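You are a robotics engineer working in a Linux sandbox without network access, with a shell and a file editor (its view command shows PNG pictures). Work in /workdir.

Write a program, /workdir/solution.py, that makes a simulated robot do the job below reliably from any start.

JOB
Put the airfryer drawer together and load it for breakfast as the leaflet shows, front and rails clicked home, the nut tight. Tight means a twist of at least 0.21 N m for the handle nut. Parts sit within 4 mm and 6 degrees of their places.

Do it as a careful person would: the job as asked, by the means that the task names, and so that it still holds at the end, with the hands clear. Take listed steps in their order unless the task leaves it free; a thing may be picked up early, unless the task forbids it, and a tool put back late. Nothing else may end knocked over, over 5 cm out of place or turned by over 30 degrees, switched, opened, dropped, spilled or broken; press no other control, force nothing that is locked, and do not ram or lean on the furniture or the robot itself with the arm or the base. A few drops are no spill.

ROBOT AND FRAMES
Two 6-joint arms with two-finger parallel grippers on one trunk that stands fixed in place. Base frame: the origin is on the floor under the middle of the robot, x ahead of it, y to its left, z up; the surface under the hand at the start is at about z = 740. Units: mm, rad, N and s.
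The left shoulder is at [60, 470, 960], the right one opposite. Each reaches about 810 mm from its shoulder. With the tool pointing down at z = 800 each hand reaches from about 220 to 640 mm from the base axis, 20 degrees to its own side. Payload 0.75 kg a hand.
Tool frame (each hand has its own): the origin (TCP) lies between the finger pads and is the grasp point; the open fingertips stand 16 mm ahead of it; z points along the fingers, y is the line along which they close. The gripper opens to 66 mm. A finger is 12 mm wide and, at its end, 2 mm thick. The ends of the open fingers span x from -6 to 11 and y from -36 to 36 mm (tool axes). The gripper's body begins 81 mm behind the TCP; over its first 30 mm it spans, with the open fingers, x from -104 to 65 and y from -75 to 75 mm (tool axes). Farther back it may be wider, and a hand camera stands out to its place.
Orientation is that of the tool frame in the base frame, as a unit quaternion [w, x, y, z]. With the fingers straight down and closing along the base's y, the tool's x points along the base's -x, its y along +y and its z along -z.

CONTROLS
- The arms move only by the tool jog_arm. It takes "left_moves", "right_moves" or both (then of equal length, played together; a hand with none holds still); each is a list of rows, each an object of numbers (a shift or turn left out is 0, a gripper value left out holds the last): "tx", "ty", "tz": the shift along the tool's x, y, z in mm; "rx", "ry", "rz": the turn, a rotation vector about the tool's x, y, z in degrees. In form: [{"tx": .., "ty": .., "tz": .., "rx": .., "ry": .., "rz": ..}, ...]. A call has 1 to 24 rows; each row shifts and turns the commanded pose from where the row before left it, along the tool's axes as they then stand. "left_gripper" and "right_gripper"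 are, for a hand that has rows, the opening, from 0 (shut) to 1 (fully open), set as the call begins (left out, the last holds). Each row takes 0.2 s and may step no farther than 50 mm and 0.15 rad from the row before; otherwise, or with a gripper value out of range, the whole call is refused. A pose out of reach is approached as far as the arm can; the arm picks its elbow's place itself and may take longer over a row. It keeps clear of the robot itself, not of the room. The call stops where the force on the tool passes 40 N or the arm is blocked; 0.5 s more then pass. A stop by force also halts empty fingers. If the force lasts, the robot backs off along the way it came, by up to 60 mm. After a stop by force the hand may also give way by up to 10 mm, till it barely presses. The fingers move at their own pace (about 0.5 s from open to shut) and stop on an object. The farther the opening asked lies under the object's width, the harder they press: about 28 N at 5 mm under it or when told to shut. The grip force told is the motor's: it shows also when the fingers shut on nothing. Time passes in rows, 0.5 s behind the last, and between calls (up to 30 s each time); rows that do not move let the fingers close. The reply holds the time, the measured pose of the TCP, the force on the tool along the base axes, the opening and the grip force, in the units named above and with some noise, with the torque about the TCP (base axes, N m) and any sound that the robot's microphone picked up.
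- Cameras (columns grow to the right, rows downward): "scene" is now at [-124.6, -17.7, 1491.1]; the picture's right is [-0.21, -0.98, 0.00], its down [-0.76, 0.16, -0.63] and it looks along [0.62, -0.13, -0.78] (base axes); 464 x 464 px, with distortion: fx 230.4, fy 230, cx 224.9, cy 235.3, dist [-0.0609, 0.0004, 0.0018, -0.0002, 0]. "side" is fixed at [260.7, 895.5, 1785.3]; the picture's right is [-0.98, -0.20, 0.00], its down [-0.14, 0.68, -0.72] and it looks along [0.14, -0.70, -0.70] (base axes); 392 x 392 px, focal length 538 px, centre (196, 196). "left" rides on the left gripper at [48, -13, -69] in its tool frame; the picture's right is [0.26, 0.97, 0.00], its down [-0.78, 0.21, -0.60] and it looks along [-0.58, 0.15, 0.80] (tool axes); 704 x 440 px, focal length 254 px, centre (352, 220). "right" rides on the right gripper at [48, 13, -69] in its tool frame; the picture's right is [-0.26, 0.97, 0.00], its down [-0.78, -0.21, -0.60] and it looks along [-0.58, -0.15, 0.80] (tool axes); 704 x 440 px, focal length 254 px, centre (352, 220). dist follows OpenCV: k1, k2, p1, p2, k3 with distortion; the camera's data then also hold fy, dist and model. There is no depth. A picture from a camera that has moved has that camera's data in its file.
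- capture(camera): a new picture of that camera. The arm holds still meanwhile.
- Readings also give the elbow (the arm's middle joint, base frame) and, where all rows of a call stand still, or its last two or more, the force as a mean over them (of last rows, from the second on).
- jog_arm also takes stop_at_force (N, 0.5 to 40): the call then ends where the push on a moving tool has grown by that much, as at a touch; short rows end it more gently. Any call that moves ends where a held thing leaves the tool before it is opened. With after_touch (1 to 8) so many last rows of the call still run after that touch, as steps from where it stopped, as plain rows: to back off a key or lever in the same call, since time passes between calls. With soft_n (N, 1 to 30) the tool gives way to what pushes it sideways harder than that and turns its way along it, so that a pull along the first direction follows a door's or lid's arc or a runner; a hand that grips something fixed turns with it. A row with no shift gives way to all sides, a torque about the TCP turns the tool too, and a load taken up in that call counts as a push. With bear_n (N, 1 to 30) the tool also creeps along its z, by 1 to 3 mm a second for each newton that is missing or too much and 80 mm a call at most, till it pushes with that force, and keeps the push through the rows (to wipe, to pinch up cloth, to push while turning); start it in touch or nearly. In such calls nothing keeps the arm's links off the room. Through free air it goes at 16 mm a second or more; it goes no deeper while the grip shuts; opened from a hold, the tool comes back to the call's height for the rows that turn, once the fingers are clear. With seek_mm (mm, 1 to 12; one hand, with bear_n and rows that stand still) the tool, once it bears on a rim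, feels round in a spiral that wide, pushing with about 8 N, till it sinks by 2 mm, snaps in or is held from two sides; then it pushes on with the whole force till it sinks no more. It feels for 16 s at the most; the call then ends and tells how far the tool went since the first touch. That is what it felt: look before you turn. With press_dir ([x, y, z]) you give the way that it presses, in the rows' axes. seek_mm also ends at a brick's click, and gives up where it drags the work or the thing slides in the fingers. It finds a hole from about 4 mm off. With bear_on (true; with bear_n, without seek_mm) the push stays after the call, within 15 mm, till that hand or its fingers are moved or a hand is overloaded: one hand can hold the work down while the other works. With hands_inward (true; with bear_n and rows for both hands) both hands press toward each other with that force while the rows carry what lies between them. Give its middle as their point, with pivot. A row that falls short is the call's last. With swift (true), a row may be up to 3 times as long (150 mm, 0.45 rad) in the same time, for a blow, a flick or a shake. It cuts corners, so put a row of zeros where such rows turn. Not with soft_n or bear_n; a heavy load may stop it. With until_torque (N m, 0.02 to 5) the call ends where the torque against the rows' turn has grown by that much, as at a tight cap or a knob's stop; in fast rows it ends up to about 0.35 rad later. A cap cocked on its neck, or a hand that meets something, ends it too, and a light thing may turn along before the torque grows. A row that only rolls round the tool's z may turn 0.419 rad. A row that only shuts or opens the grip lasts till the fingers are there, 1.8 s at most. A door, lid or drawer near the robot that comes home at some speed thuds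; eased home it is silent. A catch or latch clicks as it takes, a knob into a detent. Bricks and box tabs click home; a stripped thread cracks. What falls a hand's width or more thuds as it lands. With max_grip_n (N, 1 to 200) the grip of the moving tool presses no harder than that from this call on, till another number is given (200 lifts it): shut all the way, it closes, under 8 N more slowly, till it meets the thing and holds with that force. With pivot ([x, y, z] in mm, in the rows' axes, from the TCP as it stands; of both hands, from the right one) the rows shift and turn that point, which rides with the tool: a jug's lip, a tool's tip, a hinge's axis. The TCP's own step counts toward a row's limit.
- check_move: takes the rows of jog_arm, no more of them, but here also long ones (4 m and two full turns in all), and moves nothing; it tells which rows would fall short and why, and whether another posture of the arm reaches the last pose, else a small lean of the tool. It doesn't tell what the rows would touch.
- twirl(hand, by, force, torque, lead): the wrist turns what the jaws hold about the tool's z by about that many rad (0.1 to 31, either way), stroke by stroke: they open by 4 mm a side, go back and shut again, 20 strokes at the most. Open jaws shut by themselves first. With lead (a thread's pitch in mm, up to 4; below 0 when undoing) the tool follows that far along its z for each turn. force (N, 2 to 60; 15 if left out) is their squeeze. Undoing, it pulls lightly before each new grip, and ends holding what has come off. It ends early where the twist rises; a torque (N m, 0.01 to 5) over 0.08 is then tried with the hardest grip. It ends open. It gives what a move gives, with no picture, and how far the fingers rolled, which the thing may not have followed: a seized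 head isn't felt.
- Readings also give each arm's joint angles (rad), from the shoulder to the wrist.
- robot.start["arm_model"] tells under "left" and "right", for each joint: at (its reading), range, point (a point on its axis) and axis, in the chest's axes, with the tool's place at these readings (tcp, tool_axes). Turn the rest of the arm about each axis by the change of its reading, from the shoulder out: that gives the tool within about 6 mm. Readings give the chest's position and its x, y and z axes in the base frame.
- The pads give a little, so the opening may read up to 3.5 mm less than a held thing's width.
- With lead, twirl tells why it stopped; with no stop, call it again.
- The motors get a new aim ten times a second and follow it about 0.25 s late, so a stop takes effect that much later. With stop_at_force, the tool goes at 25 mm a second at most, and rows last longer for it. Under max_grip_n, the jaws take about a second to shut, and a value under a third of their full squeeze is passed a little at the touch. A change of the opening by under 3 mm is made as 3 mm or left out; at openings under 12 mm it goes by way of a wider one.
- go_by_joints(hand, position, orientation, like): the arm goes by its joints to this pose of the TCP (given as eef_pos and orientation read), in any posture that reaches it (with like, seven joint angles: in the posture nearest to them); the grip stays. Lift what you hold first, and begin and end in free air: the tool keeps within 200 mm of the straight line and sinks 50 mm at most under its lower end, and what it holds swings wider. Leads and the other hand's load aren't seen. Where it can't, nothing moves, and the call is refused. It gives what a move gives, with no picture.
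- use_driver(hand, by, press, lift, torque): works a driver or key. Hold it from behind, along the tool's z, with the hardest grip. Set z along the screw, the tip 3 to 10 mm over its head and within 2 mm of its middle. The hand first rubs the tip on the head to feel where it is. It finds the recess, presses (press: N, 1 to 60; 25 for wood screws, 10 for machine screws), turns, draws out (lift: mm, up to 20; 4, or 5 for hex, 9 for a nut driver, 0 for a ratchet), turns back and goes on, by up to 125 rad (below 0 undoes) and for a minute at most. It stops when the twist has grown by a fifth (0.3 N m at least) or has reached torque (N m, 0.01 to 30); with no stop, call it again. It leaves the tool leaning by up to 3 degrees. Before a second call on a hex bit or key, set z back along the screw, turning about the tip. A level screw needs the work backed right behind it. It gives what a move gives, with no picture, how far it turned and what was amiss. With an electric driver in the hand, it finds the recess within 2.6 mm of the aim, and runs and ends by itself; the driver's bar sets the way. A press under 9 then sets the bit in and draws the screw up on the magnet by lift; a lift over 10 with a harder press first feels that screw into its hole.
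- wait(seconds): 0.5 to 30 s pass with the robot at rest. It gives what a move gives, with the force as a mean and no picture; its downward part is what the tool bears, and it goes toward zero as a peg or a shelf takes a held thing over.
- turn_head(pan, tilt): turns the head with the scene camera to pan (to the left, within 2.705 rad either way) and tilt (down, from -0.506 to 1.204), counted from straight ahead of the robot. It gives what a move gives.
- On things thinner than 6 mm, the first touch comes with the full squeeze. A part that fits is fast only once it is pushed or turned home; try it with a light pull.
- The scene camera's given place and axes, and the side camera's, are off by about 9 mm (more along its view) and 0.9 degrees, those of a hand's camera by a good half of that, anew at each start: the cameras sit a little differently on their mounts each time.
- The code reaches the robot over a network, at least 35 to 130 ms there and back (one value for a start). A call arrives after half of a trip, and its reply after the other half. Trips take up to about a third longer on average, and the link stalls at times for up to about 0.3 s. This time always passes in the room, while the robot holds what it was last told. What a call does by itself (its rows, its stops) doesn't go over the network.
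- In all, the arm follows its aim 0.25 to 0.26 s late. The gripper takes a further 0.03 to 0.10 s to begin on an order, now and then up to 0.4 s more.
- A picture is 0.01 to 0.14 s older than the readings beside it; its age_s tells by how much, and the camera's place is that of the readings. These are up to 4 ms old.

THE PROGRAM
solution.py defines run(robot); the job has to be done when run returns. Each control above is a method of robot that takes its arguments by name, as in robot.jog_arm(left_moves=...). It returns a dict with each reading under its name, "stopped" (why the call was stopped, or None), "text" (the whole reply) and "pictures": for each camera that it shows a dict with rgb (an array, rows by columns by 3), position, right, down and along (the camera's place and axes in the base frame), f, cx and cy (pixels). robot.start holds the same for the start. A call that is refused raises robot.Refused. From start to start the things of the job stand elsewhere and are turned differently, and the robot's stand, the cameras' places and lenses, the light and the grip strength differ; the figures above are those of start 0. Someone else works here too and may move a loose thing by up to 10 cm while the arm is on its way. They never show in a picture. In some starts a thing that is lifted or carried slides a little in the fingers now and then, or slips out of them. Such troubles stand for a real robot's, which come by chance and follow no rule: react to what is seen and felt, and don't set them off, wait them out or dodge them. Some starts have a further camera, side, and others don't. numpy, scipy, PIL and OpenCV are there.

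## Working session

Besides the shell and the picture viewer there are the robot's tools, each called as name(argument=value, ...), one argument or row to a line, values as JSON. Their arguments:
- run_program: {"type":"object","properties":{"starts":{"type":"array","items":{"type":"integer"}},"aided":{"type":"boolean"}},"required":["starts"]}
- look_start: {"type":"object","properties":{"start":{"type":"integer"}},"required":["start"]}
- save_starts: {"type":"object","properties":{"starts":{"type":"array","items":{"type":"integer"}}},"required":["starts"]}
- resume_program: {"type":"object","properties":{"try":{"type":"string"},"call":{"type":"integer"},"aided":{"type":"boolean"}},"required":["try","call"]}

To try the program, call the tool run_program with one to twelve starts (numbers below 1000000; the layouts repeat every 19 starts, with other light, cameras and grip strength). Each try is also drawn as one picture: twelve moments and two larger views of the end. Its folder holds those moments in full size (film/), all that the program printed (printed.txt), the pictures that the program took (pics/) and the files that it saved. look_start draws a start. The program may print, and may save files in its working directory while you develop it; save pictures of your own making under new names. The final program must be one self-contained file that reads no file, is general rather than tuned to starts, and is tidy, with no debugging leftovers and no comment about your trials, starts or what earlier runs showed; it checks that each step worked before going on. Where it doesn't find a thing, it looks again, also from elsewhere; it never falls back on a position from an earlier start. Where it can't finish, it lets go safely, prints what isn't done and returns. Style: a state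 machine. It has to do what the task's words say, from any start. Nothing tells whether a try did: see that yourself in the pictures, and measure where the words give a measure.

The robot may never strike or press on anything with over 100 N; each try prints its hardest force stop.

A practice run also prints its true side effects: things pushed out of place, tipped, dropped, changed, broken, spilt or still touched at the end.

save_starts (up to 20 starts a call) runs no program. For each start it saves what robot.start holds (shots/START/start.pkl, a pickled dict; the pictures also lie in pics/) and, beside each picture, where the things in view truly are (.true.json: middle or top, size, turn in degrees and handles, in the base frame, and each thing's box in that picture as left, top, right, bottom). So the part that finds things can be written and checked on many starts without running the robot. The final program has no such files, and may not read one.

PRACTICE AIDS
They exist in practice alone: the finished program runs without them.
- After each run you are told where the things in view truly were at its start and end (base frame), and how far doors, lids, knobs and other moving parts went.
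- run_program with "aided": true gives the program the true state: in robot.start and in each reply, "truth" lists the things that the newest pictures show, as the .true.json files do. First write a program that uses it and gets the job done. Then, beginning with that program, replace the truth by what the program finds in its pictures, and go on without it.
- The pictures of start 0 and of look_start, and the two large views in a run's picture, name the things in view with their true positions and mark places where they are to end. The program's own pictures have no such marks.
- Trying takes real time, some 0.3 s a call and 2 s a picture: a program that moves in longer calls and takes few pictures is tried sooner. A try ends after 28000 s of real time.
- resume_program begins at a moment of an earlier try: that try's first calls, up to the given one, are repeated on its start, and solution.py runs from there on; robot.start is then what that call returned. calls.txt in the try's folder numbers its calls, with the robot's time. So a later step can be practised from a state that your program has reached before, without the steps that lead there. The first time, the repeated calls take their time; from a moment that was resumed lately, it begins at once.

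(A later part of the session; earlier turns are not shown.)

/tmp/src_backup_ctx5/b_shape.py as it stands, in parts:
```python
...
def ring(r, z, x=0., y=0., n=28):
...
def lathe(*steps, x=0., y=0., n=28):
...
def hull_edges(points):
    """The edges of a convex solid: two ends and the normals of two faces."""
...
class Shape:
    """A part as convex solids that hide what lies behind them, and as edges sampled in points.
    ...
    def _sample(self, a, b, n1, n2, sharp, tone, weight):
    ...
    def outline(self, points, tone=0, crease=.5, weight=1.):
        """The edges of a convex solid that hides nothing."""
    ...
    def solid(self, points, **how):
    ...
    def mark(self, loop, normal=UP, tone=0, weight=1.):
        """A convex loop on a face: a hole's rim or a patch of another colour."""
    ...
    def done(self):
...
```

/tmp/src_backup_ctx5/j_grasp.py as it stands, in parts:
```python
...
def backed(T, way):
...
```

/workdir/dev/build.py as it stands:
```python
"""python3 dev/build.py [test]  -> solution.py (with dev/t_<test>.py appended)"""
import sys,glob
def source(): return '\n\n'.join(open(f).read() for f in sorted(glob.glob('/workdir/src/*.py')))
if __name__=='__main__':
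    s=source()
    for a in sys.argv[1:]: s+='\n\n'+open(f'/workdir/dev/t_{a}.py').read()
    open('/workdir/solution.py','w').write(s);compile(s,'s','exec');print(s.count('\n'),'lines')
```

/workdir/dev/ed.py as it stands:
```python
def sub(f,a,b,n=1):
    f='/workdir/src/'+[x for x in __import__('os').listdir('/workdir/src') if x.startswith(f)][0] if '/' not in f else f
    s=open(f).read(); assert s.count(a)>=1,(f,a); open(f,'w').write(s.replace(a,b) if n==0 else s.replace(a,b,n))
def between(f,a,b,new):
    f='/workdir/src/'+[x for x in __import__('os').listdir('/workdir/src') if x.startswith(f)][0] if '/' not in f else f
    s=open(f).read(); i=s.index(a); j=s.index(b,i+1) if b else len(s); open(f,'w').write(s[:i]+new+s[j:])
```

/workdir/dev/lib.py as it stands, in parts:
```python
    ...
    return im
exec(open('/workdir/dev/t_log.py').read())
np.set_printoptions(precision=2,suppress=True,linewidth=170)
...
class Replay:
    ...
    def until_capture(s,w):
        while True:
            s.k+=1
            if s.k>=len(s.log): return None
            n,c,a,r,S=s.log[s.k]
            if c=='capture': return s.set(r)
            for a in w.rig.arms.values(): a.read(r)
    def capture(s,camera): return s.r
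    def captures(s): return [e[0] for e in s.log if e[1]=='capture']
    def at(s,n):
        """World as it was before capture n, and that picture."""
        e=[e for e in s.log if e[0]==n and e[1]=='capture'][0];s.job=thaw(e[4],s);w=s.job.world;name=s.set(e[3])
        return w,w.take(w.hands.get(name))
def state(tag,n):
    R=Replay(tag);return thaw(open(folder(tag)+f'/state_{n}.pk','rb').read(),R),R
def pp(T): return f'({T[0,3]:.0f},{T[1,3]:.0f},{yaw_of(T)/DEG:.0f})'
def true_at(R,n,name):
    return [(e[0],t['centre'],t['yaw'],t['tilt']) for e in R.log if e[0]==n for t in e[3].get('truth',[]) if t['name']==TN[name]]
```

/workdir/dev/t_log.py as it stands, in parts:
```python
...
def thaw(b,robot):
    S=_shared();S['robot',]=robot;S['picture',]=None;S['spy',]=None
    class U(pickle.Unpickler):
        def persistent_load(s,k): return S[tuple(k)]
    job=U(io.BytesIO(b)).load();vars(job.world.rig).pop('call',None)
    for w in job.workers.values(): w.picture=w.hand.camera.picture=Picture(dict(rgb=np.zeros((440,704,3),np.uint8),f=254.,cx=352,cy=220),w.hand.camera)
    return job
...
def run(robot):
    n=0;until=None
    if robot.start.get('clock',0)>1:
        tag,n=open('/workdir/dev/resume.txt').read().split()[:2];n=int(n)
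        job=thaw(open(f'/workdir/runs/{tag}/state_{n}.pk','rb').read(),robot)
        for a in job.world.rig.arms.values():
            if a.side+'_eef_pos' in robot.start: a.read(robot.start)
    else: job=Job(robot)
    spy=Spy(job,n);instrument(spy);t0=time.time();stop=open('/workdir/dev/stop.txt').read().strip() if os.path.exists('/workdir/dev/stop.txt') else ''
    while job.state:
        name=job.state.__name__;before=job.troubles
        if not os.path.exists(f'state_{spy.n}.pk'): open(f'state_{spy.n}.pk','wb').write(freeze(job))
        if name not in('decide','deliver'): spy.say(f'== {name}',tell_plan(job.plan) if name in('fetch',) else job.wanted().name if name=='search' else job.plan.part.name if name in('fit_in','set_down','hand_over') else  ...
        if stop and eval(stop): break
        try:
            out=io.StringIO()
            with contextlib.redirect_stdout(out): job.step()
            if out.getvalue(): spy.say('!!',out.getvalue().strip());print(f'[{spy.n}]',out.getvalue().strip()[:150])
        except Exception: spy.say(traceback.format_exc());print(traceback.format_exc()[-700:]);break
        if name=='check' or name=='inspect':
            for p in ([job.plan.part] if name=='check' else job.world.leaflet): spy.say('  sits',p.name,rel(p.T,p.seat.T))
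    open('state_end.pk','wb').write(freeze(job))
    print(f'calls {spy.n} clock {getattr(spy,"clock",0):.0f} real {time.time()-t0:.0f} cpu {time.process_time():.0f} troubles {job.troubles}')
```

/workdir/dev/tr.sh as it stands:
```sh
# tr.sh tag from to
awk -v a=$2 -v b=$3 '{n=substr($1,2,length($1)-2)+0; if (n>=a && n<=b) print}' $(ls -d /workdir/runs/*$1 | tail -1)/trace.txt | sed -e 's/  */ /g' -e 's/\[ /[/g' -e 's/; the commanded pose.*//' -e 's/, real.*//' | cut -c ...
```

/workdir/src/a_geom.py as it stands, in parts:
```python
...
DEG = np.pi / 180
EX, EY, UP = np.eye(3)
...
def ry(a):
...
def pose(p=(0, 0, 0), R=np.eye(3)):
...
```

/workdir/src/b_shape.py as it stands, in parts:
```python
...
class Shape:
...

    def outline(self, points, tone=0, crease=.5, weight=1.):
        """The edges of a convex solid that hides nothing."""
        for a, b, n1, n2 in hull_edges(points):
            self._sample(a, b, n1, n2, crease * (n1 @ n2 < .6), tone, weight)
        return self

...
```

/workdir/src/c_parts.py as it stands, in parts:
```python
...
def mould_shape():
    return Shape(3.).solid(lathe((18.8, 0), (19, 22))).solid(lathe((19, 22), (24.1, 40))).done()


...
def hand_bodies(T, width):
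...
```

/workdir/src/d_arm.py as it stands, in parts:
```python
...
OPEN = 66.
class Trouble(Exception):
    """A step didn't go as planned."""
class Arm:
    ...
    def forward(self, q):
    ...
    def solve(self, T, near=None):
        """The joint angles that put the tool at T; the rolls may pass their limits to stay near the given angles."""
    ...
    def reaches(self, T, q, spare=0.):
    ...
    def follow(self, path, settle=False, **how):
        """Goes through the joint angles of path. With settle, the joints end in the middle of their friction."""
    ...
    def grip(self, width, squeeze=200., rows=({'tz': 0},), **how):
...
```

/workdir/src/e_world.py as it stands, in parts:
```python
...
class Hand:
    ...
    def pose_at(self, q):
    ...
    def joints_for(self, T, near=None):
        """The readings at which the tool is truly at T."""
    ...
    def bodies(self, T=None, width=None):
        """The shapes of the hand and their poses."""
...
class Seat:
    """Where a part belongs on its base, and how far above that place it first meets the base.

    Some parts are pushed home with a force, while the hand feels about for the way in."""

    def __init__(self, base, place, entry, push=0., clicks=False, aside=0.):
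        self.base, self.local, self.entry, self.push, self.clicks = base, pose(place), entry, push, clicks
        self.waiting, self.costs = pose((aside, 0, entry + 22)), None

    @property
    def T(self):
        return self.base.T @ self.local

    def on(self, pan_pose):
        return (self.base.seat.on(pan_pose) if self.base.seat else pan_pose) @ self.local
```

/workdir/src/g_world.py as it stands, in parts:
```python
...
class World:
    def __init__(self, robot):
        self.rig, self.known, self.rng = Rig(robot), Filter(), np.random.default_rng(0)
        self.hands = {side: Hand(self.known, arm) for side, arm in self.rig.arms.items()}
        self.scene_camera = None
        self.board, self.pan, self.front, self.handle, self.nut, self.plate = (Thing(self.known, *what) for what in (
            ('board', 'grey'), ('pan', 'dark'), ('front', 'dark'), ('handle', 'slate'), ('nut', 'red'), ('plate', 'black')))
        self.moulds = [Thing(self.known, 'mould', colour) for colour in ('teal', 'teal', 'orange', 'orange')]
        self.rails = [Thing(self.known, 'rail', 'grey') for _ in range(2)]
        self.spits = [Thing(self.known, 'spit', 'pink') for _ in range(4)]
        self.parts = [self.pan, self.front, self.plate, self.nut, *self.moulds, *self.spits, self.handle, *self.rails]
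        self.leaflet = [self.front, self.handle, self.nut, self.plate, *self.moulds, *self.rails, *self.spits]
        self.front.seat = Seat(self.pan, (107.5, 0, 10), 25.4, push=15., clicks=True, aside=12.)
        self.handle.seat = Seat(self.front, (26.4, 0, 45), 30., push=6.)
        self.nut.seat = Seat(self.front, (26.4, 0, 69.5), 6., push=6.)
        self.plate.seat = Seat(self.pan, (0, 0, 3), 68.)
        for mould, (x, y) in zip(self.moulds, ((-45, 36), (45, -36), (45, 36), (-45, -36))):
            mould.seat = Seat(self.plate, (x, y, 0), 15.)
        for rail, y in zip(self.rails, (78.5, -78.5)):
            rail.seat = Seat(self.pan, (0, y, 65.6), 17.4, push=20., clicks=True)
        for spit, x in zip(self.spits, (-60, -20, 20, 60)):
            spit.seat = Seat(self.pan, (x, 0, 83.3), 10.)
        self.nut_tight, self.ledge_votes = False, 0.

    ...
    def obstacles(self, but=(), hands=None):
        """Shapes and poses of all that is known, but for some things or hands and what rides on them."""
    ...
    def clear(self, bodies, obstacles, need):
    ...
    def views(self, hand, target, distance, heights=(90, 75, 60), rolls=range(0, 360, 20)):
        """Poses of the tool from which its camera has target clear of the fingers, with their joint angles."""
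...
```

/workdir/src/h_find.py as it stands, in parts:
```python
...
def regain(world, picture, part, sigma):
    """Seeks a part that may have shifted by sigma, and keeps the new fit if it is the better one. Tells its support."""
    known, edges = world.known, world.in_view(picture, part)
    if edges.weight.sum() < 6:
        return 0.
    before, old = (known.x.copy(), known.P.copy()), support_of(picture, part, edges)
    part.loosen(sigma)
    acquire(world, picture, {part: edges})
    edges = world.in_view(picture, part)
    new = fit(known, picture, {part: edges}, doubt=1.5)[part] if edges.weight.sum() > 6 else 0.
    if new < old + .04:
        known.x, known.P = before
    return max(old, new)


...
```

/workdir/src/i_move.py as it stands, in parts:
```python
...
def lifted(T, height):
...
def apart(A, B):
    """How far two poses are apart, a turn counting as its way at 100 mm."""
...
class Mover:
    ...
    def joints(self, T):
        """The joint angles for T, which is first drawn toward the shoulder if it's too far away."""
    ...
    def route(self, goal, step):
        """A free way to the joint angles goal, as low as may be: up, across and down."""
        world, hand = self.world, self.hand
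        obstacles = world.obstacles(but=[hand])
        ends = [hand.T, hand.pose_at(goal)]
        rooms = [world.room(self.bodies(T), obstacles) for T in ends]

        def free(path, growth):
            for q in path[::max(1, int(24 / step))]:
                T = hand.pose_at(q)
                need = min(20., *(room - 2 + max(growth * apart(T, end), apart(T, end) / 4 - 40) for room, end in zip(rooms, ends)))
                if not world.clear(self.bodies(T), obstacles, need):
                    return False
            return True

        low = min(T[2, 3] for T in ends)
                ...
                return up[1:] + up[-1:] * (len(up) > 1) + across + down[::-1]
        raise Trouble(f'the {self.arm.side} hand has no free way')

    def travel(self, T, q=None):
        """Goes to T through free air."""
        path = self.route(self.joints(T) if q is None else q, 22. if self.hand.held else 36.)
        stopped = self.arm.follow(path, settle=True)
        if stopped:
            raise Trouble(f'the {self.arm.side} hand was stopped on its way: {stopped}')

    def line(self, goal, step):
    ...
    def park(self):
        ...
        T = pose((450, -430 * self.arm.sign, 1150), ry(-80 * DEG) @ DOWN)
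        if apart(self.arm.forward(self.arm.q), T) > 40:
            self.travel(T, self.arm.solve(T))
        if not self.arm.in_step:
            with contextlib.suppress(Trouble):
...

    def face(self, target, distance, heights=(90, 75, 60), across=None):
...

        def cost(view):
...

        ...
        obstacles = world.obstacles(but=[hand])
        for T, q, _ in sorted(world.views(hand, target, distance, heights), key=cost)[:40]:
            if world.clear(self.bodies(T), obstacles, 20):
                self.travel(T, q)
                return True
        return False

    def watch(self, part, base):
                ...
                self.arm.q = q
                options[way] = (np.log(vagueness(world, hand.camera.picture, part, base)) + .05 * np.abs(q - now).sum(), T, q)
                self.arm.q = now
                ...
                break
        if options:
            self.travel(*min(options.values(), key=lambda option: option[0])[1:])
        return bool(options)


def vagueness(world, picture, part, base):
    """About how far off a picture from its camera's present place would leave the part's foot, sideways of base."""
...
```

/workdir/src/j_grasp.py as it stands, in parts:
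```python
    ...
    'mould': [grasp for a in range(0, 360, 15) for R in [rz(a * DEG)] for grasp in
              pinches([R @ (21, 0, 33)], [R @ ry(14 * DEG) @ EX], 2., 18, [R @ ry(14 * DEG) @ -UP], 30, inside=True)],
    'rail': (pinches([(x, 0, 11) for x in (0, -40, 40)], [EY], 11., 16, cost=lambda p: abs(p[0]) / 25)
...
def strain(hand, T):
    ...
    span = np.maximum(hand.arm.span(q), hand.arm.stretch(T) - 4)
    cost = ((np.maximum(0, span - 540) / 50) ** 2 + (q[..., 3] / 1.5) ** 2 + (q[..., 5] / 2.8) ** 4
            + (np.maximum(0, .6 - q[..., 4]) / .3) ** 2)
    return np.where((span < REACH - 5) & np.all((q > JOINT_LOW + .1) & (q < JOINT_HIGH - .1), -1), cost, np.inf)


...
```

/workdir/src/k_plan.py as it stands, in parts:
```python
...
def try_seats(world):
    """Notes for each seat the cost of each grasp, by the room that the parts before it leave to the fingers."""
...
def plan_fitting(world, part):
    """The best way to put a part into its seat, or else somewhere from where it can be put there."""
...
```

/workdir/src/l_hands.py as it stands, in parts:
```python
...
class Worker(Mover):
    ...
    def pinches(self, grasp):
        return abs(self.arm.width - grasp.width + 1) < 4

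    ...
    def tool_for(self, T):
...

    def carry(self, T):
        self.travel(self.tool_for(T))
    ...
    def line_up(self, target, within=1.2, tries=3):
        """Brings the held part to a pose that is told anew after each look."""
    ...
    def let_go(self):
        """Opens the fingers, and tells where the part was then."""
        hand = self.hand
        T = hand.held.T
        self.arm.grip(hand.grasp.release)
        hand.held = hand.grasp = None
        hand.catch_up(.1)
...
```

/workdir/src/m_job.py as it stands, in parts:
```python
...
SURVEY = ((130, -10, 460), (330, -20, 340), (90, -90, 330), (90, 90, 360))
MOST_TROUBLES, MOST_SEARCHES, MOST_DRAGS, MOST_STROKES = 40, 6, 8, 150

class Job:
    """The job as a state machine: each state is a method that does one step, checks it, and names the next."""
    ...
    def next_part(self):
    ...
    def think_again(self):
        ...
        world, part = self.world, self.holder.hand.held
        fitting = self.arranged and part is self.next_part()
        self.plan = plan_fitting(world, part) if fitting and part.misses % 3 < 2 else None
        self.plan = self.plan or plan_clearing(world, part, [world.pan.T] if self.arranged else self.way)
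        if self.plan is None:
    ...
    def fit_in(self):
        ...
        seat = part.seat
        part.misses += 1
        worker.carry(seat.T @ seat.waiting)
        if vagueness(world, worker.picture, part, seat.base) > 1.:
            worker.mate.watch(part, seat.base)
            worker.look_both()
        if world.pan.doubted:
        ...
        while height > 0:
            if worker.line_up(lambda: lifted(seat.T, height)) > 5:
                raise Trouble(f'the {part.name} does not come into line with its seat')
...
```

View /workdir/view/s.png

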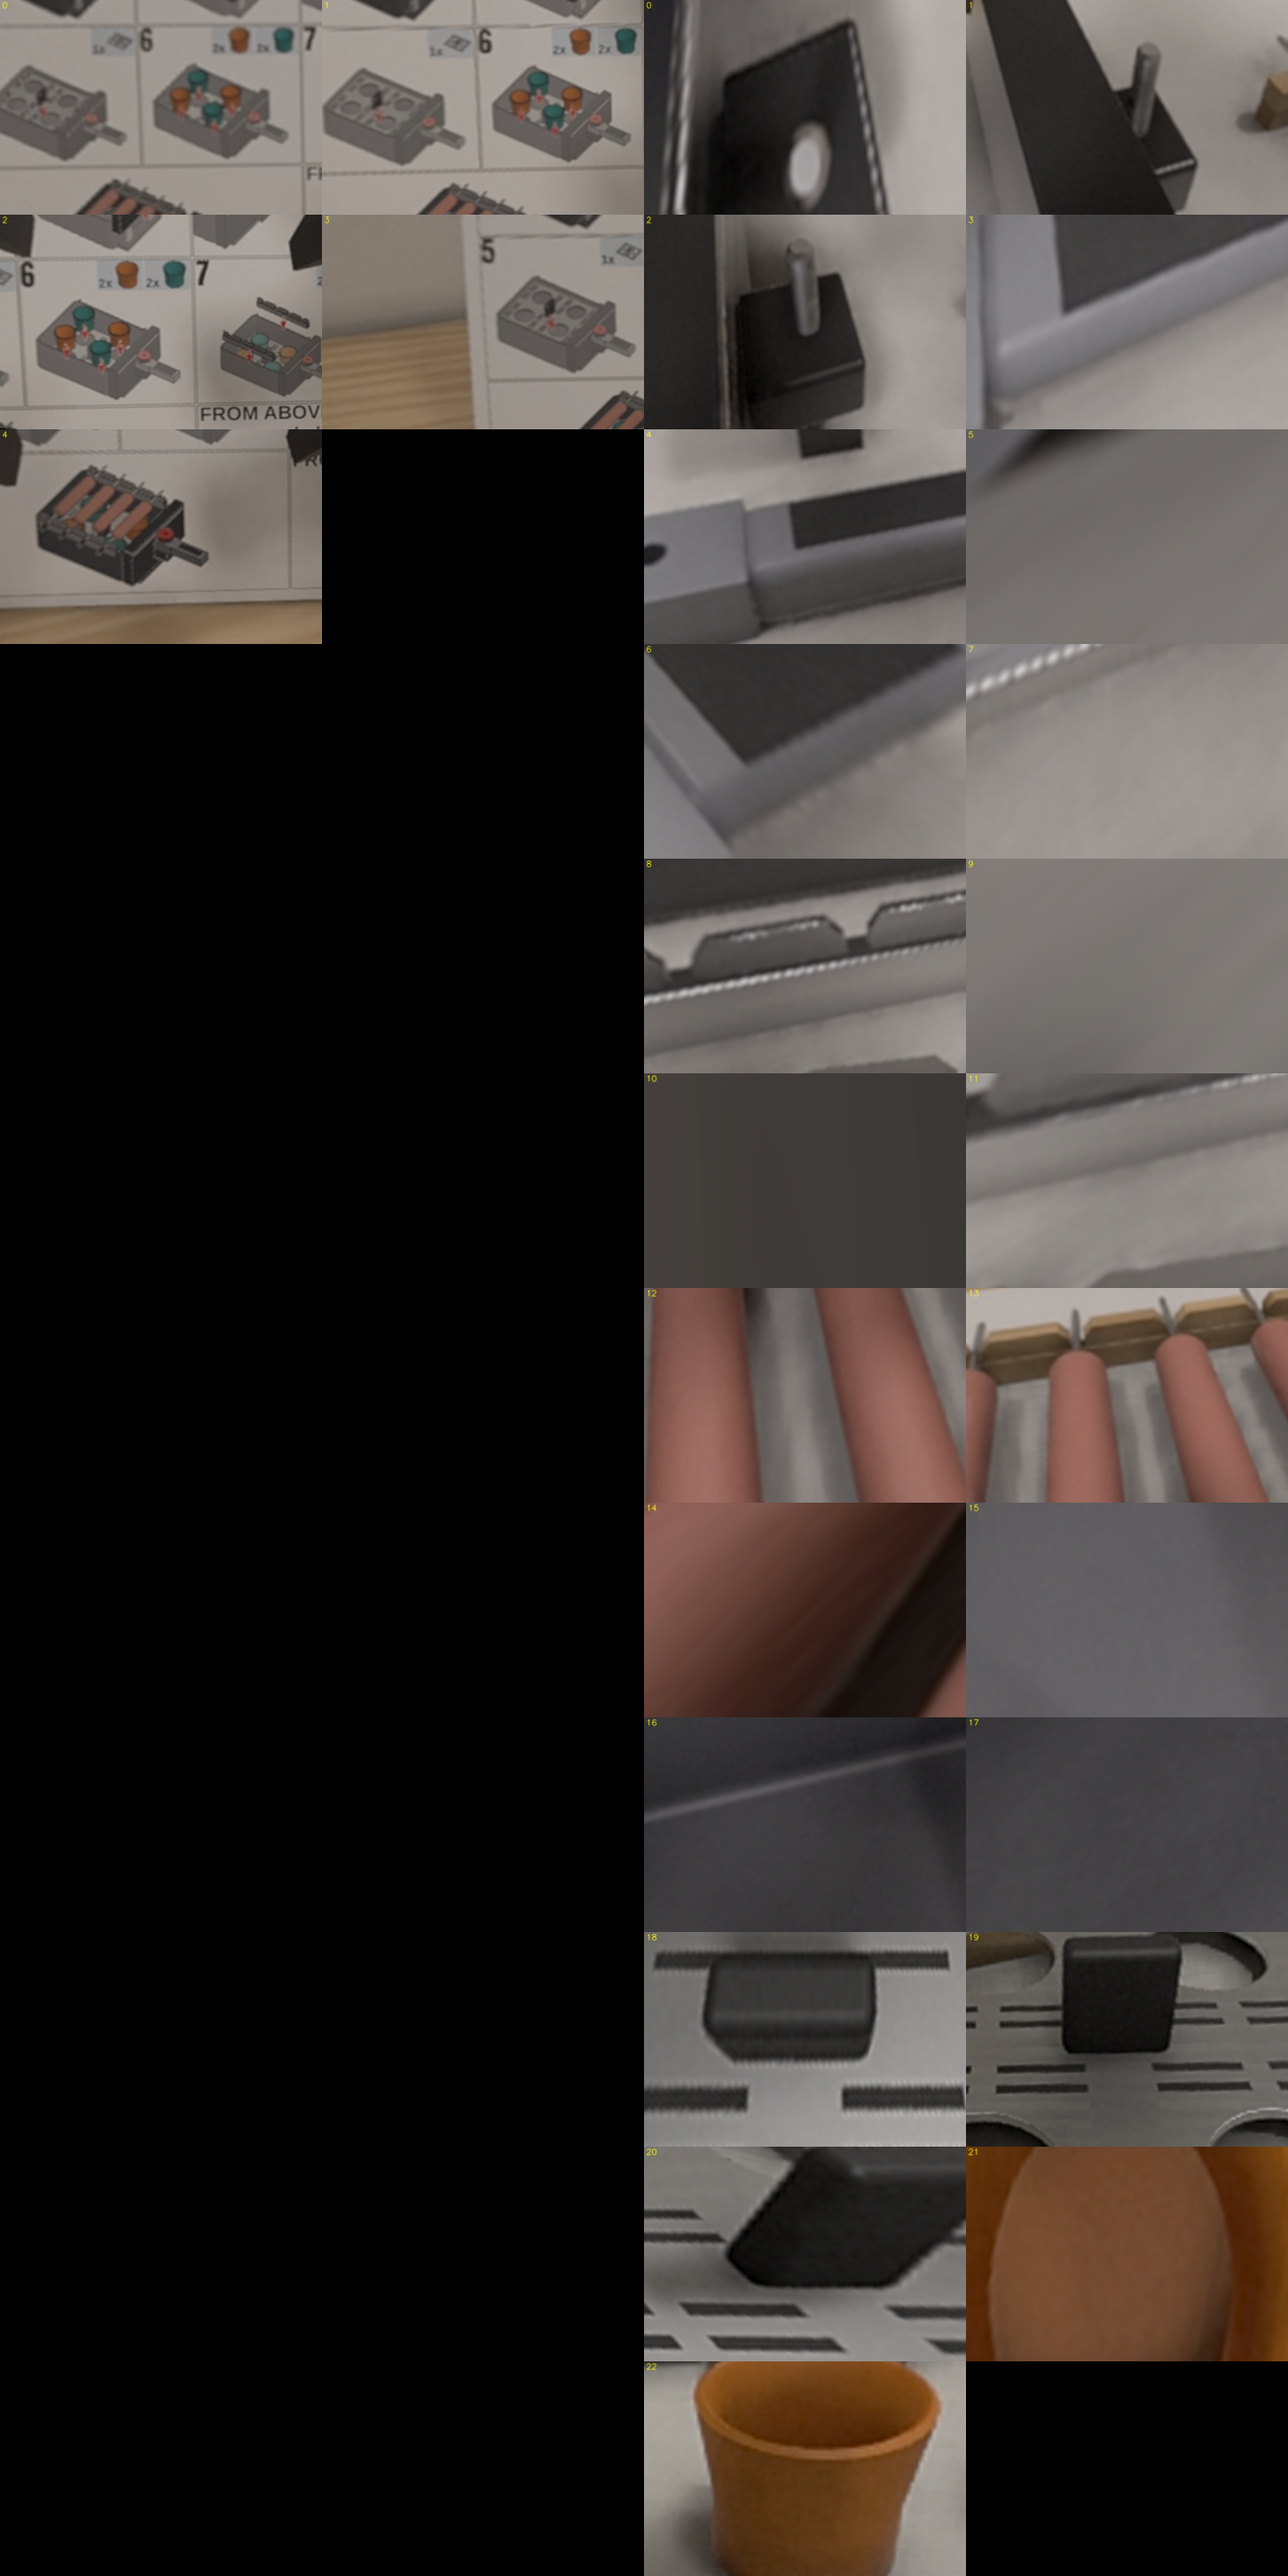

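```bash
cd /workdir/dev && grep -h "closed" ../runs/026*/trace.txt ../runs/025*/trace.txt | awk '{print $3}' | sort -n | uniq -c | tr '\n' ';'; echo; sh tr.sh 025_start14 60 200 150 | grep -v "^\[[0-9]*\] look" | head -30
cat > /tmp/e1.py <<'E'
from ed import *
sub('b_','''    def outline(self, points, tone=0, crease=.5, weight=1.):
        """The edges of a convex solid that hides nothing."""
        for a, b, n1, n2 in hull_edges(points):
            self._sample(a, b, n1, n2, crease * (n1 @ n2 < .6), tone, weight)
''','''    def outline(self, points, tone=0, crease=.5, weight=1., seam=None):
        """The edges of a convex solid that hides nothing, but for those at the height of a seam."""
        for a, b, n1, n2 in hull_edges(points):
            if not a[2] == b[2] == seam:
                self._sample(a, b, n1, n2, crease * (n1 @ n2 < .6), tone, weight)
''')
sub('c_','''    return Shape(3.).solid(lathe((18.8, 0), (19, 22))).solid(lathe((19, 22), (24.1, 40))).done()''',
'''    s = Shape(3.).solid(lathe((19.6, 0), (20.4, 20)), seam=20).solid(lathe((20.4, 20), (23.8, 39.5)), seam=20)
    return s.mark(ring(20.75, 39.5)).done()''')
sub('j_','''pinches([R @ (21, 0, 33)], [R @ ry(14 * DEG) @ EX], 2., 18, [R @ ry(14 * DEG) @ -UP], 30, inside=True)]''',
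'''pinches([R @ (21.1, 0, 33)], [R @ ry(6 * DEG) @ EX], 4., 16, [R @ ry(6 * DEG) @ -UP], 30, inside=True)]''')
sub('j_','''    cost = ((np.maximum(0, span - 540) / 50) ** 2 + (q[..., 3] / 1.5) ** 2 + (q[..., 5] / 2.8) ** 4
            + (np.maximum(0, .6 - q[..., 4]) / .3) ** 2)''','''    cost = ((np.maximum(0, span - 540) / 50) ** 2 + (np.maximum(0, span - 570) / 12) ** 2
            + (q[..., 3] / 1.5) ** 2 + (q[..., 5] / 2.8) ** 4 + (np.maximum(0, .6 - q[..., 4]) / .3) ** 2)''')
sub('h_','if new < old + .04:','if new < old + .07:')
sub('e_','''    Some parts are pushed home with a force, while the hand feels about for the way in."""

    def __init__(self, base, place, entry, push=0., clicks=False, aside=0.):
        self.base, self.local, self.entry, self.push, self.clicks = base, pose(place), entry, push, clicks
        self.waiting, self.costs = pose((aside, 0, entry + 22)), None''','''    Some parts are pushed home with a force, while the hand feels about for the way in. Before it is lined up,
    a part waits a little aside of that entry, and over it."""

    def __init__(self, base, place, entry, push=0., clicks=False, aside=0., over=22., play=1.2):
        self.base, self.local, self.entry, self.push, self.clicks = base, pose(place), entry, push, clicks
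        self.waiting, self.play, self.costs = pose((aside, 0, entry + over)), play, None''')
sub('g_','(26.4, 0, 45), 30., push=6.)','(26.4, 0, 45), 30., push=6., aside=10., over=10.)')
sub('g_','(26.4, 0, 69.5), 6., push=6.)','(26.4, 0, 69.5), 6., push=6., aside=10., over=10.)')
sub('g_','(0, 0, 3), 68.)','(0, 0, 3), 68., play=2.)')
sub('i_','''        if options:
            self.travel(*min(options.values(), key=lambda option: option[0])[1:])
        return bool(options)
''','''        return self.reach_one(option[1:] for option in sorted(options.values(), key=lambda option: option[0]))
''')
sub('i_','''        for T, q, _ in sorted(world.views(hand, target, distance, heights), key=cost)[:40]:
            if world.clear(self.bodies(T), obstacles, 20):
                self.travel(T, q)
                return True
        return False
''','''        views = sorted(world.views(hand, target, distance, heights), key=cost)[:40]
        return self.reach_one(q for T, q, _ in views if world.clear(self.bodies(T), obstacles, 20))
''')
sub('i_','options[way] = (np.log(vagueness(world, hand.camera.picture, part, base)) + .05 * np.abs(q - now).sum(), T, q)','options[way] = np.log(vagueness(world, hand.camera.picture, part, base)) + .05 * np.abs(q - now).sum(), q')
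sub('i_','self.reach_one(option[1:] for option in sorted(options.values(), key=lambda option: option[0]))','self.reach_one(q for _, q in sorted(options.values(), key=lambda option: option[0]))')
sub('i_','''        raise Trouble(f'the {self.arm.side} hand has no free way')

    def travel(self, T, q=None):
        """Goes to T through free air."""
        path = self.route(self.joints(T) if q is None else q, 22. if self.hand.held else 36.)
        stopped = self.arm.follow(path, settle=True)
        if stopped:
            raise Trouble(f'the {self.arm.side} hand was stopped on its way: {stopped}')
''','''        return None

    def reach_one(self, goals):
        """Goes through free air to the first of some joint angles to which it finds a way, and tells whether there is one."""
        for goal in itertools.islice(goals, 5):
            path = self.route(goal, 22. if self.hand.held else 36.)
            if path:
                stopped = self.arm.follow(path, settle=True)
                if stopped:
                    raise Trouble(f'the {self.arm.side} hand was stopped on its way: {stopped}')
                return True
        return False

    def travel(self, T):
        if not self.reach_one([self.joints(T)]):
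            raise Trouble(f'the {self.arm.side} hand has no free way')
''')
sub('i_','''        if apart(self.arm.forward(self.arm.q), T) > 40:
            self.travel(T, self.arm.solve(T))
''','''        if apart(self.arm.forward(self.arm.q), T) > 40:
            self.travel(self.hand.pose_at(self.arm.solve(T)))
''')
sub('l_','return abs(self.arm.width - grasp.width + 1) < 4','return max(1., grasp.width - 5) < self.arm.width < grasp.width + 3')
sub('l_','''        """Opens the fingers, and tells where the part was then."""
        hand = self.hand
        T = hand.held.T
        self.arm.grip(hand.grasp.release)
''','''        """Opens the fingers as far as they have room, and tells where the part was then."""
        hand, grasp = self.hand, self.hand.grasp
        T, near = hand.held.T, self.world.obstacles(but=[hand])
        widths = np.arange(min(OPEN, grasp.width + (18 if grasp.inside else 30)), grasp.release, -3)
        self.arm.grip(next((width for width in widths if all(
            self.world.clear(hand_bodies(backed(hand.T, way), width), near, 3.) for way in (0, 25, 50))), grasp.release))
''')
sub('l_','''    def carry(self, T):''','''    def can_put(self, T):
        """Whether the arm reaches far enough to bring the part to T as it now sits in the fingers."""
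        tool = self.tool_for(T)
        return self.arm.reaches(tool, self.hand.joints_for(tool))

    def carry(self, T):''')
sub('m_','''        fitting = self.arranged and part is self.next_part()
        self.plan = plan_fitting(world, part) if fitting and part.misses % 3 < 2 else None
''','''        fitting = self.arranged and part is self.next_part() and part.misses % 3 < 2
        self.plan = plan_fitting(world, part) if fitting else None
''')
sub('m_','''        part.misses += 1
        worker.carry(seat.T @ seat.waiting)
        if vagueness(world, worker.picture, part, seat.base) > 1.:''','''        part.misses += 1
        if not (worker.can_put(seat.T) and worker.can_put(lifted(seat.T, seat.entry + 5))):
            raise Trouble(f'the seat is out of reach as the {part.name} is held')
        worker.carry(seat.T @ seat.waiting)
        if part is world.front or vagueness(world, worker.picture, part, seat.base) > seat.play + .1:''')
sub('m_','if worker.line_up(lambda: lifted(seat.T, height)) > 5:','if worker.line_up(lambda: lifted(seat.T, height), seat.play) > 5:')
E
python3 /tmp/e1.py && cd .. && echo "026_start0 593" > dev/resume.txt && echo "job.troubles>=4 or spy.n>1300" > dev/stop.txt && python3 dev/build.py log
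```

```text
      9 2.7;     15 2.8;      3 3.2;      2 3.5;      1 9.4;      1 9.7;      3 9.8;      6 9.9;      1 10.1;      1 19.4;      2 19.5;      3 19.6;      1 19.7;      1 23.8;      1 23.9;      1 24.1;      2 24.8;      1 27.4;      1 27.6;      1 29.5;
[62] == arrange (154 s
[62] == fetch rail cost 1.5 right tilt 0 at [0. 0. 11.] to [404.8 -241.6] (154 s
[77] closed 9.9 [-0.1 -0. 0.7] rot[-0. 0. 0.]
[79] == set_down rail (190 s
[79] !! set_down: the right hand has no free way
[79] == recover (190 s
[83] == think_again (195 s
[83] == set_down rail (195 s
[93] == arrange (213 s
[93] == fetch rail cost 1.4 right tilt 0 at [0. 0. 11.] to [426.4 -338.5] (213 s
[105] closed 9.9 [0.3 -0. -0. ] rot[-0. 0.1 -0. ]
[107] == set_down rail (235 s
[119] == arrange (257 s
[119] == drag (257 s
[128] closed 2.8 [-1.3 -0. 0.2] rot[-0. -0.2 -0. ]
[132] == search pan (289 s
[134] == arrange (294 s
[134] == drag (294 s
[139] == arrange (310 s
[139] == drag (310 s
[153] closed 2.8 [1. -0. 0.8] rot[-0. 0.2 -0. ]
[156] == search pan (343 s
[158] == arrange (348 s
[158] == drag (348 s
[162] == arrange (361 s
[162] == drag (361 s
[165] == arrange (369 s
[165] == drag (369 s
[168] == arrange (377 s
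[168] == drag (377 sTraceback (most recent call last):
  File "/tmp/e1.py", line 1, in <module>
    from ed import *
ModuleNotFoundError: No module named 'ed'
```

```bash
cd /workdir/dev && PYTHONPATH=. python3 /tmp/e1.py && cat > /tmp/e2.py <<'E'
from ed import *
sub('l_','''    def can_put(self, T):
        """Whether the arm reaches far enough to bring the part to T as it now sits in the fingers."""
        tool = self.tool_for(T)
        return self.arm.reaches(tool, self.hand.joints_for(tool))
''','''    def reaches_seat(self):
        """Whether the arm can bring the part to its seat as it now sits in the fingers."""
        seat = self.hand.held.seat
        tools = [self.tool_for(lifted(seat.T, height)) for height in (0, seat.entry + 5)]
        return all(self.arm.reaches(T, self.hand.joints_for(T)) for T in tools)
''')
sub('m_','''        if not (worker.can_put(seat.T) and worker.can_put(lifted(seat.T, seat.entry + 5))):
            raise Trouble(f'the seat is out of reach as the {part.name} is held')
        worker.carry(seat.T @ seat.waiting)
''','''        if worker.reaches_seat():
            worker.carry(seat.T @ seat.waiting)
        if not worker.reaches_seat():
            part.misses = MOST_MISSES
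            raise Trouble(f'the seat is out of reach as the {part.name} is held')
''')
sub('m_','part.misses % 3 < 2','part.misses < MOST_MISSES')
sub('m_','MOST_TROUBLES, MOST_SEARCHES, MOST_DRAGS, MOST_STROKES = 40, 6, 8, 150','MOST_TROUBLES, MOST_SEARCHES, MOST_MISSES, MOST_DRAGS, MOST_STROKES = 40, 6, 2, 8, 150')
sub('/workdir/dev/t_log.py','''    for w in job.workers.values(): w.picture''','''    fresh=Job(robot)
    for a,b in [(job,fresh),(job.world,fresh.world),*zip(job.workers.values(),fresh.workers.values()),*zip(job.workers,fresh.workers),*zip([job.world.board]+job.world.parts,[fresh.world.board]+fresh.world.parts)]:
        for k,v in vars(b).items():
            if k not in vars(a): setattr(a,k,v)
    for a,b in zip(job.world.leaflet,fresh.world.leaflet):
        for k,v in vars(b.seat).items():
            if k not in('base','local','costs'): setattr(a.seat,k,v)
    for w in job.workers.values(): w.picture''')
sub('/workdir/dev/t_log.py','''        for a in job.world.rig.arms.values():
            if a.side''','''        try_seats(job.world);job.troubles=0
        for a in job.world.rig.arms.values():
            if a.side''')
E
PYTHONPATH=. python3 /tmp/e2.py; cd .. && echo "026_start0 593" > dev/resume.txt && echo "job.troubles>=4 or spy.n>1300" > dev/stop.txt && python3 dev/build.py log
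```

```text
2590 lines
```

resume_program(
  try="026_start0",
  call=593,
  aided=true,
)

```text
start 0: the program ran to its end; ended at 1675 s after 356 calls; force stops 0; side effects: none; picture: runs/027_start0/film.png
truly, at the start (base frame, mm): fryer pan middle [495.0, -111.0, 789.0], turned -90.0 degrees; drawer handle middle [365.0, -280.0, 757.0], turned -90.0 degrees; crisper plate middle [535.0, 117.0, 773.0], turned -19.0 degrees; teal egg mould middle [280.0, 211.0, 768.0], turned -127.0 degrees; orange egg mould middle [352.0, 76.0, 768.0], turned -170.0 degrees; orange egg mould middle [360.0, 167.0, 768.0], turned 88.0 degrees; teal egg mould middle [411.0, 311.0, 768.0], turned 70.0 degrees; sausage spit middle [436.0, -404.0, 763.0], turned -90.0 degrees; sausage spit middle [436.0, -444.0, 763.0], turned -90.0 degrees; sausage spit middle [436.0, -484.0, 763.0], turned -90.0 degrees; sausage spit middle [436.0, -524.0, 763.0], turned -90.0 degrees; drawer front middle [500.0, -304.0, 790.0], turned -90.0 degrees; handle nut middle [308.0, -280.0, 755.0], turned -90.0 degrees; notched rail middle [365.0, -100.0, 761.0], turned -90.0 degrees; notched rail middle [322.0, -116.0, 753.0], turned 82.0 degrees; white kitchen board middle [440.0, -120.0, 755.0], turned -90.0 degrees
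truly, at the end (base frame, mm): fryer pan middle [374.0, -79.0, 789.0], turned -154.0 degrees; drawer handle middle [233.0, -147.0, 812.0], turned -157.0 degrees; crisper plate middle [385.0, -76.0, 777.0], turned 26.0 degrees; teal egg mould middle [441.0, -88.0, 772.0], turned -15.0 degrees; orange egg mould middle [409.0, -23.0, 772.0], turned -172.0 degrees; orange egg mould middle [361.0, -128.0, 772.0], turned -42.0 degrees; teal egg mould middle [329.0, -63.0, 772.0], turned 39.0 degrees; sausage spit middle [439.0, -48.0, 832.0], turned -154.0 degrees; sausage spit middle [403.0, -65.0, 832.0], turned -154.0 degrees; sausage spit middle [367.0, -83.0, 832.0], turned -154.0 degrees; sausage spit middle [331.0, -101.0, 832.0], turned -154.0 degrees; drawer front middle [275.0, -127.0, 800.0], turned -154.0 degrees; handle nut middle [265.0, -132.0, 829.0], turned -139.0 degrees; notched rail middle [419.0, -144.0, 827.0], turned -154.0 degrees; notched rail middle [350.0, -3.0, 827.0], turned -154.0 degrees; orange t-shirt middle [634.0, 554.0, 775.0], its own corners (two of the hem, then the upper outer ends) [[693.0, 579.0, 741.0], [643.0, 532.0, 741.0], [528.0, 565.0, 741.0], [609.0, 593.0, 741.0]], the middle of its top edge [618.0, 575.0, 817.0], 17% lying open
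[949] The drawer is put together and loaded.
calls 949 clock 1675 real 373 cpu 74 troubles 0
```

View /workdir/runs/027_start0/film.png

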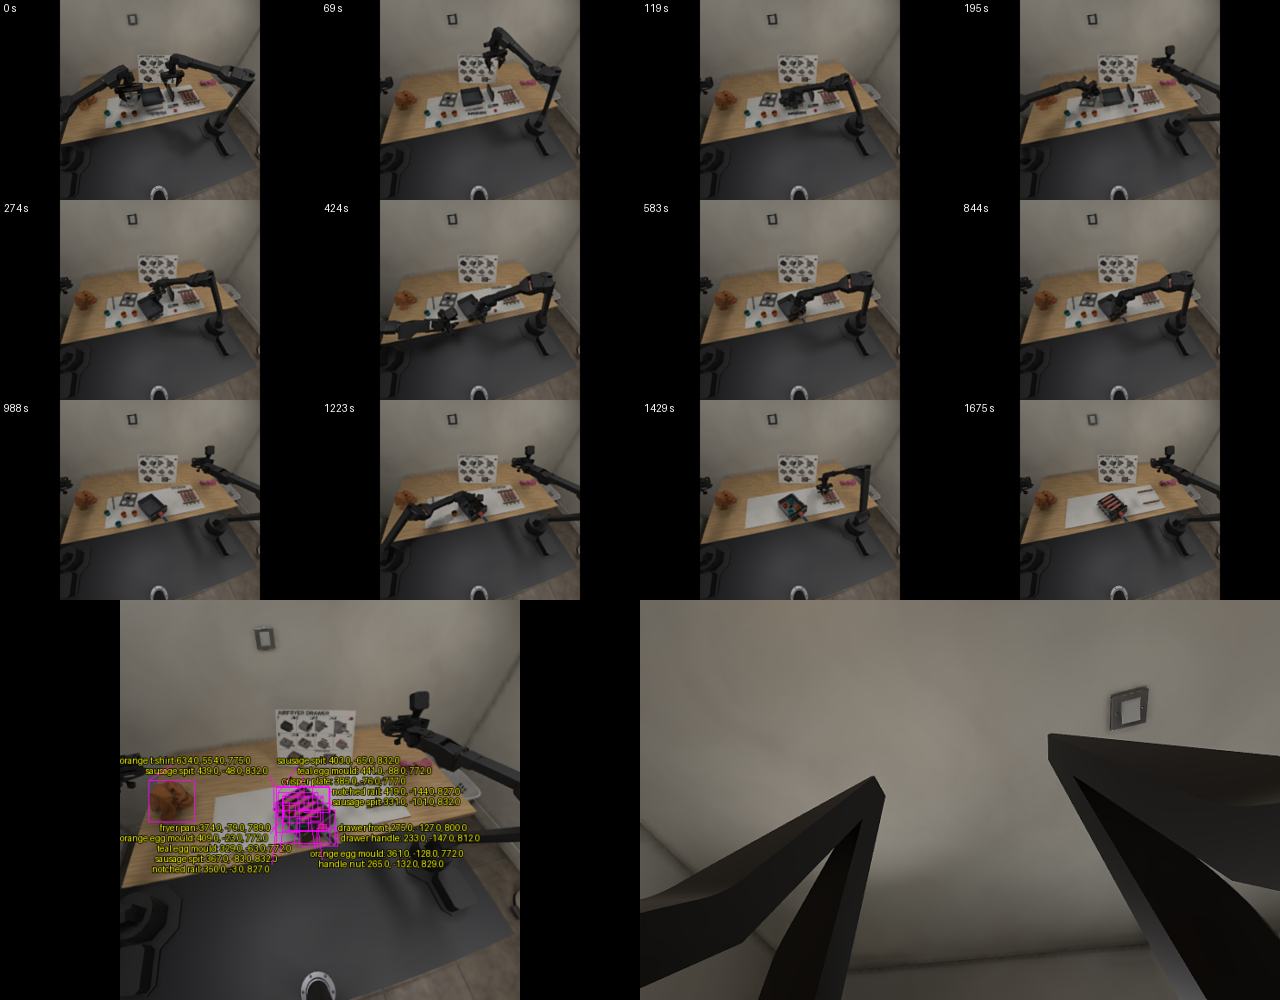

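```bash
cd /workdir && sh dev/tr.sh 027_start0 0 2000 150 | grep -v "look" | cut -c1-130 | head -90
```

```text
[593] == fetch teal mould cost 3.5 left tilt -30 at [-14.9 -14.9 33. ] final (0 s
[605] closed 3.8 [0.7 -0. -0.2] rot[-0. 0.1 -0. ]
[607] == fit_in teal mould (1107 s
[610] vagueness 0.41
[624] == check (1134 s
[625] sits teal mould [1.1 -0.4 2.3] rot[0.7 0.3 0. ]
[625] == fetch teal mould cost 0.4 left tilt -10 at [-21.1 0. 33. ] final (1134 s
[636] closed 2.8 [0.1 -0. -0.1] rot[-0. 0. 0.]
[638] == fit_in teal mould (1155 s
[641] vagueness 0.54
[656] == check (1184 s
[657] sits teal mould [0.6 -1. 2.3] rot[-0.4 -0.6 0. ]
[657] == fetch orange mould cost 3.6 left tilt -30 at [14.9 -14.9 33. ] final (1184 s
[667] closed 3.8 [0.6 0. 0.2] rot[0. 0. 0.]
[669] == fit_in orange mould (1204 s
[672] vagueness 0.50
[687] == check (1236 s
[688] sits orange mould [-0.3 -1.2 2.7] rot[0.8 -0. -0. ]
[688] == fetch orange mould cost 0.3 right tilt -10 at [20.4 -5.5 33. ] final (1236 s
[702] closed 3.5 [-0.1 0. -0.6] rot[0. -0.1 0. ]
[704] == fit_in orange mould (1267 s
[706] vagueness 0.41
[717] == check (1291 s
[718] sits orange mould [0.2 0.1 2.6] rot[-0.5 1.4 -0. ]
[718] == fetch rail cost 0.0 right tilt 0 at [0. 0. 11.] final (1291 s
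[730] closed 9.8 [0. 0. 0.8] rot[0. 0.1 0. ]
[732] == fit_in rail (1314 s
[734] vagueness 8.91
[743] jog_arm: stopped in row 6 (right hand): it sank and bears again, or is held from two sides
[743] seek [[-1.1, 1.1, -11.9]]
[746] == check (1340 s
[748] sits rail [-0.2 -0.1 0.4] rot[-0. -0.2 -0.2]
[748] == fetch rail cost 0.3 left tilt 0 at [0. 0. 11.] final (1340 s
[761] closed 9.8 [0.1 0. -0.2] rot[-0. 0. -0.]
[763] == fit_in rail (1368 s
[765] vagueness 8.45
[774] jog_arm: stopped in row 6 (left hand): it sank and bears again, or is held from two sides
[774] seek [[-0.4, 0.1, -3.1]]
[777] == check (1394 s
[779] sits rail [-0.1 -0.5 -0.1] rot[-0.1 0. 0.1]
[779] == fetch spit cost 0.5 right tilt 10 at [0. 0. 0.5] final (1394 s
[785] == fetch spit cost 0.6 right tilt -10 at [0. 0. 0.5] final (1407 s
[788] == fetch spit cost 0.5 right tilt 10 at [0. 0. 0.5] final (1411 s
[799] closed 21.3 [-0.5 -0. 1. ] rot[-0. 0. 0.]
[801] == fit_in spit (1429 s
[804] vagueness 4.72
[825] == check (1466 s
[827] sits spit [-0.5 0.3 1.2] rot[0.2 -0.9 0.1]
[827] == fetch spit cost 0.2 right tilt 0 at [0. 0. 0.5] final (1466 s
[839] closed 21.7 [-1.1 -0. 1.2] rot[-0. -0.3 0. ]
[841] == fit_in spit (1495 s
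[844] vagueness 6.35
[866] == check (1533 s
[868] sits spit [-0.7 -1.3 1.4] rot[0.2 -0.5 0.1]
[868] == fetch spit cost 0.2 right tilt 0 at [0. 0. 0.5] final (1533 s
[881] closed 21.7 [-0.1 0. 0.2] rot[0. -0. -0.]
[883] == fit_in spit (1562 s
[886] vagueness 7.05
[899] == check (1591 s
[901] sits spit [-0.4 -0.6 1.1] rot[0. -0.4 0.1]
[901] == fetch spit cost 0.3 right tilt 0 at [0. 0. 0.5] final (1591 s
[914] closed 21.7 [-0.3 0. -0.6] rot[0. -0.1 -0. ]
[916] == fit_in spit (1620 s
[919] vagueness 5.88
[940] == check (1656 s
[942] sits spit [0.5 0.1 1.3] rot[0.1 -0.6 0.2]
[942] == inspect (1656 s
[947] sits front [-0.4 -0.1 -0.3] rot[-0.2 0.2 0.1]
[947] sits handle [-1. 0.7 0.9] rot[-0.3 -0.2 -2.9]
[947] sits nut [-0.3 -0.2 -5.7] rot[0.7 0.7 1.5]
[947] sits plate [-0. 1.6 0.9] rot[-0.1 -0. 0.4]
[947] sits teal mould [0.1 0.2 1.1] rot[0.9 0.8 -0.2]
[947] sits teal mould [0.5 -0.5 1.1] rot[-0.4 -0.9 -0.5]
[947] sits orange mould [0.8 0.7 1.4] rot[1.4 -0.9 -0.4]
[947] sits orange mould [-0.7 -0.6 1.2] rot[-0.7 1.3 0.2]
[947] sits rail [-0. 0. 0.6] rot[0.4 -0. -0.2]
[947] sits rail [0.2 -0.6 0.6] rot[-0.5 -0.1 0.1]
[947] sits spit [-0.6 0.3 1.4] rot[0.2 -5.8 0.2]
[947] sits spit [-0.6 -1.1 1.4] rot[0.2 -0.9 0.1]
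[947] sits spit [-0.5 -0.7 1.4] rot[0.2 0.1 0.2]
[947] sits spit [0.6 0.4 1.2] rot[0.1 -0.9 0.2]
[947] == finish (1668 s
[949] !! The drawer is put together and loaded.
```

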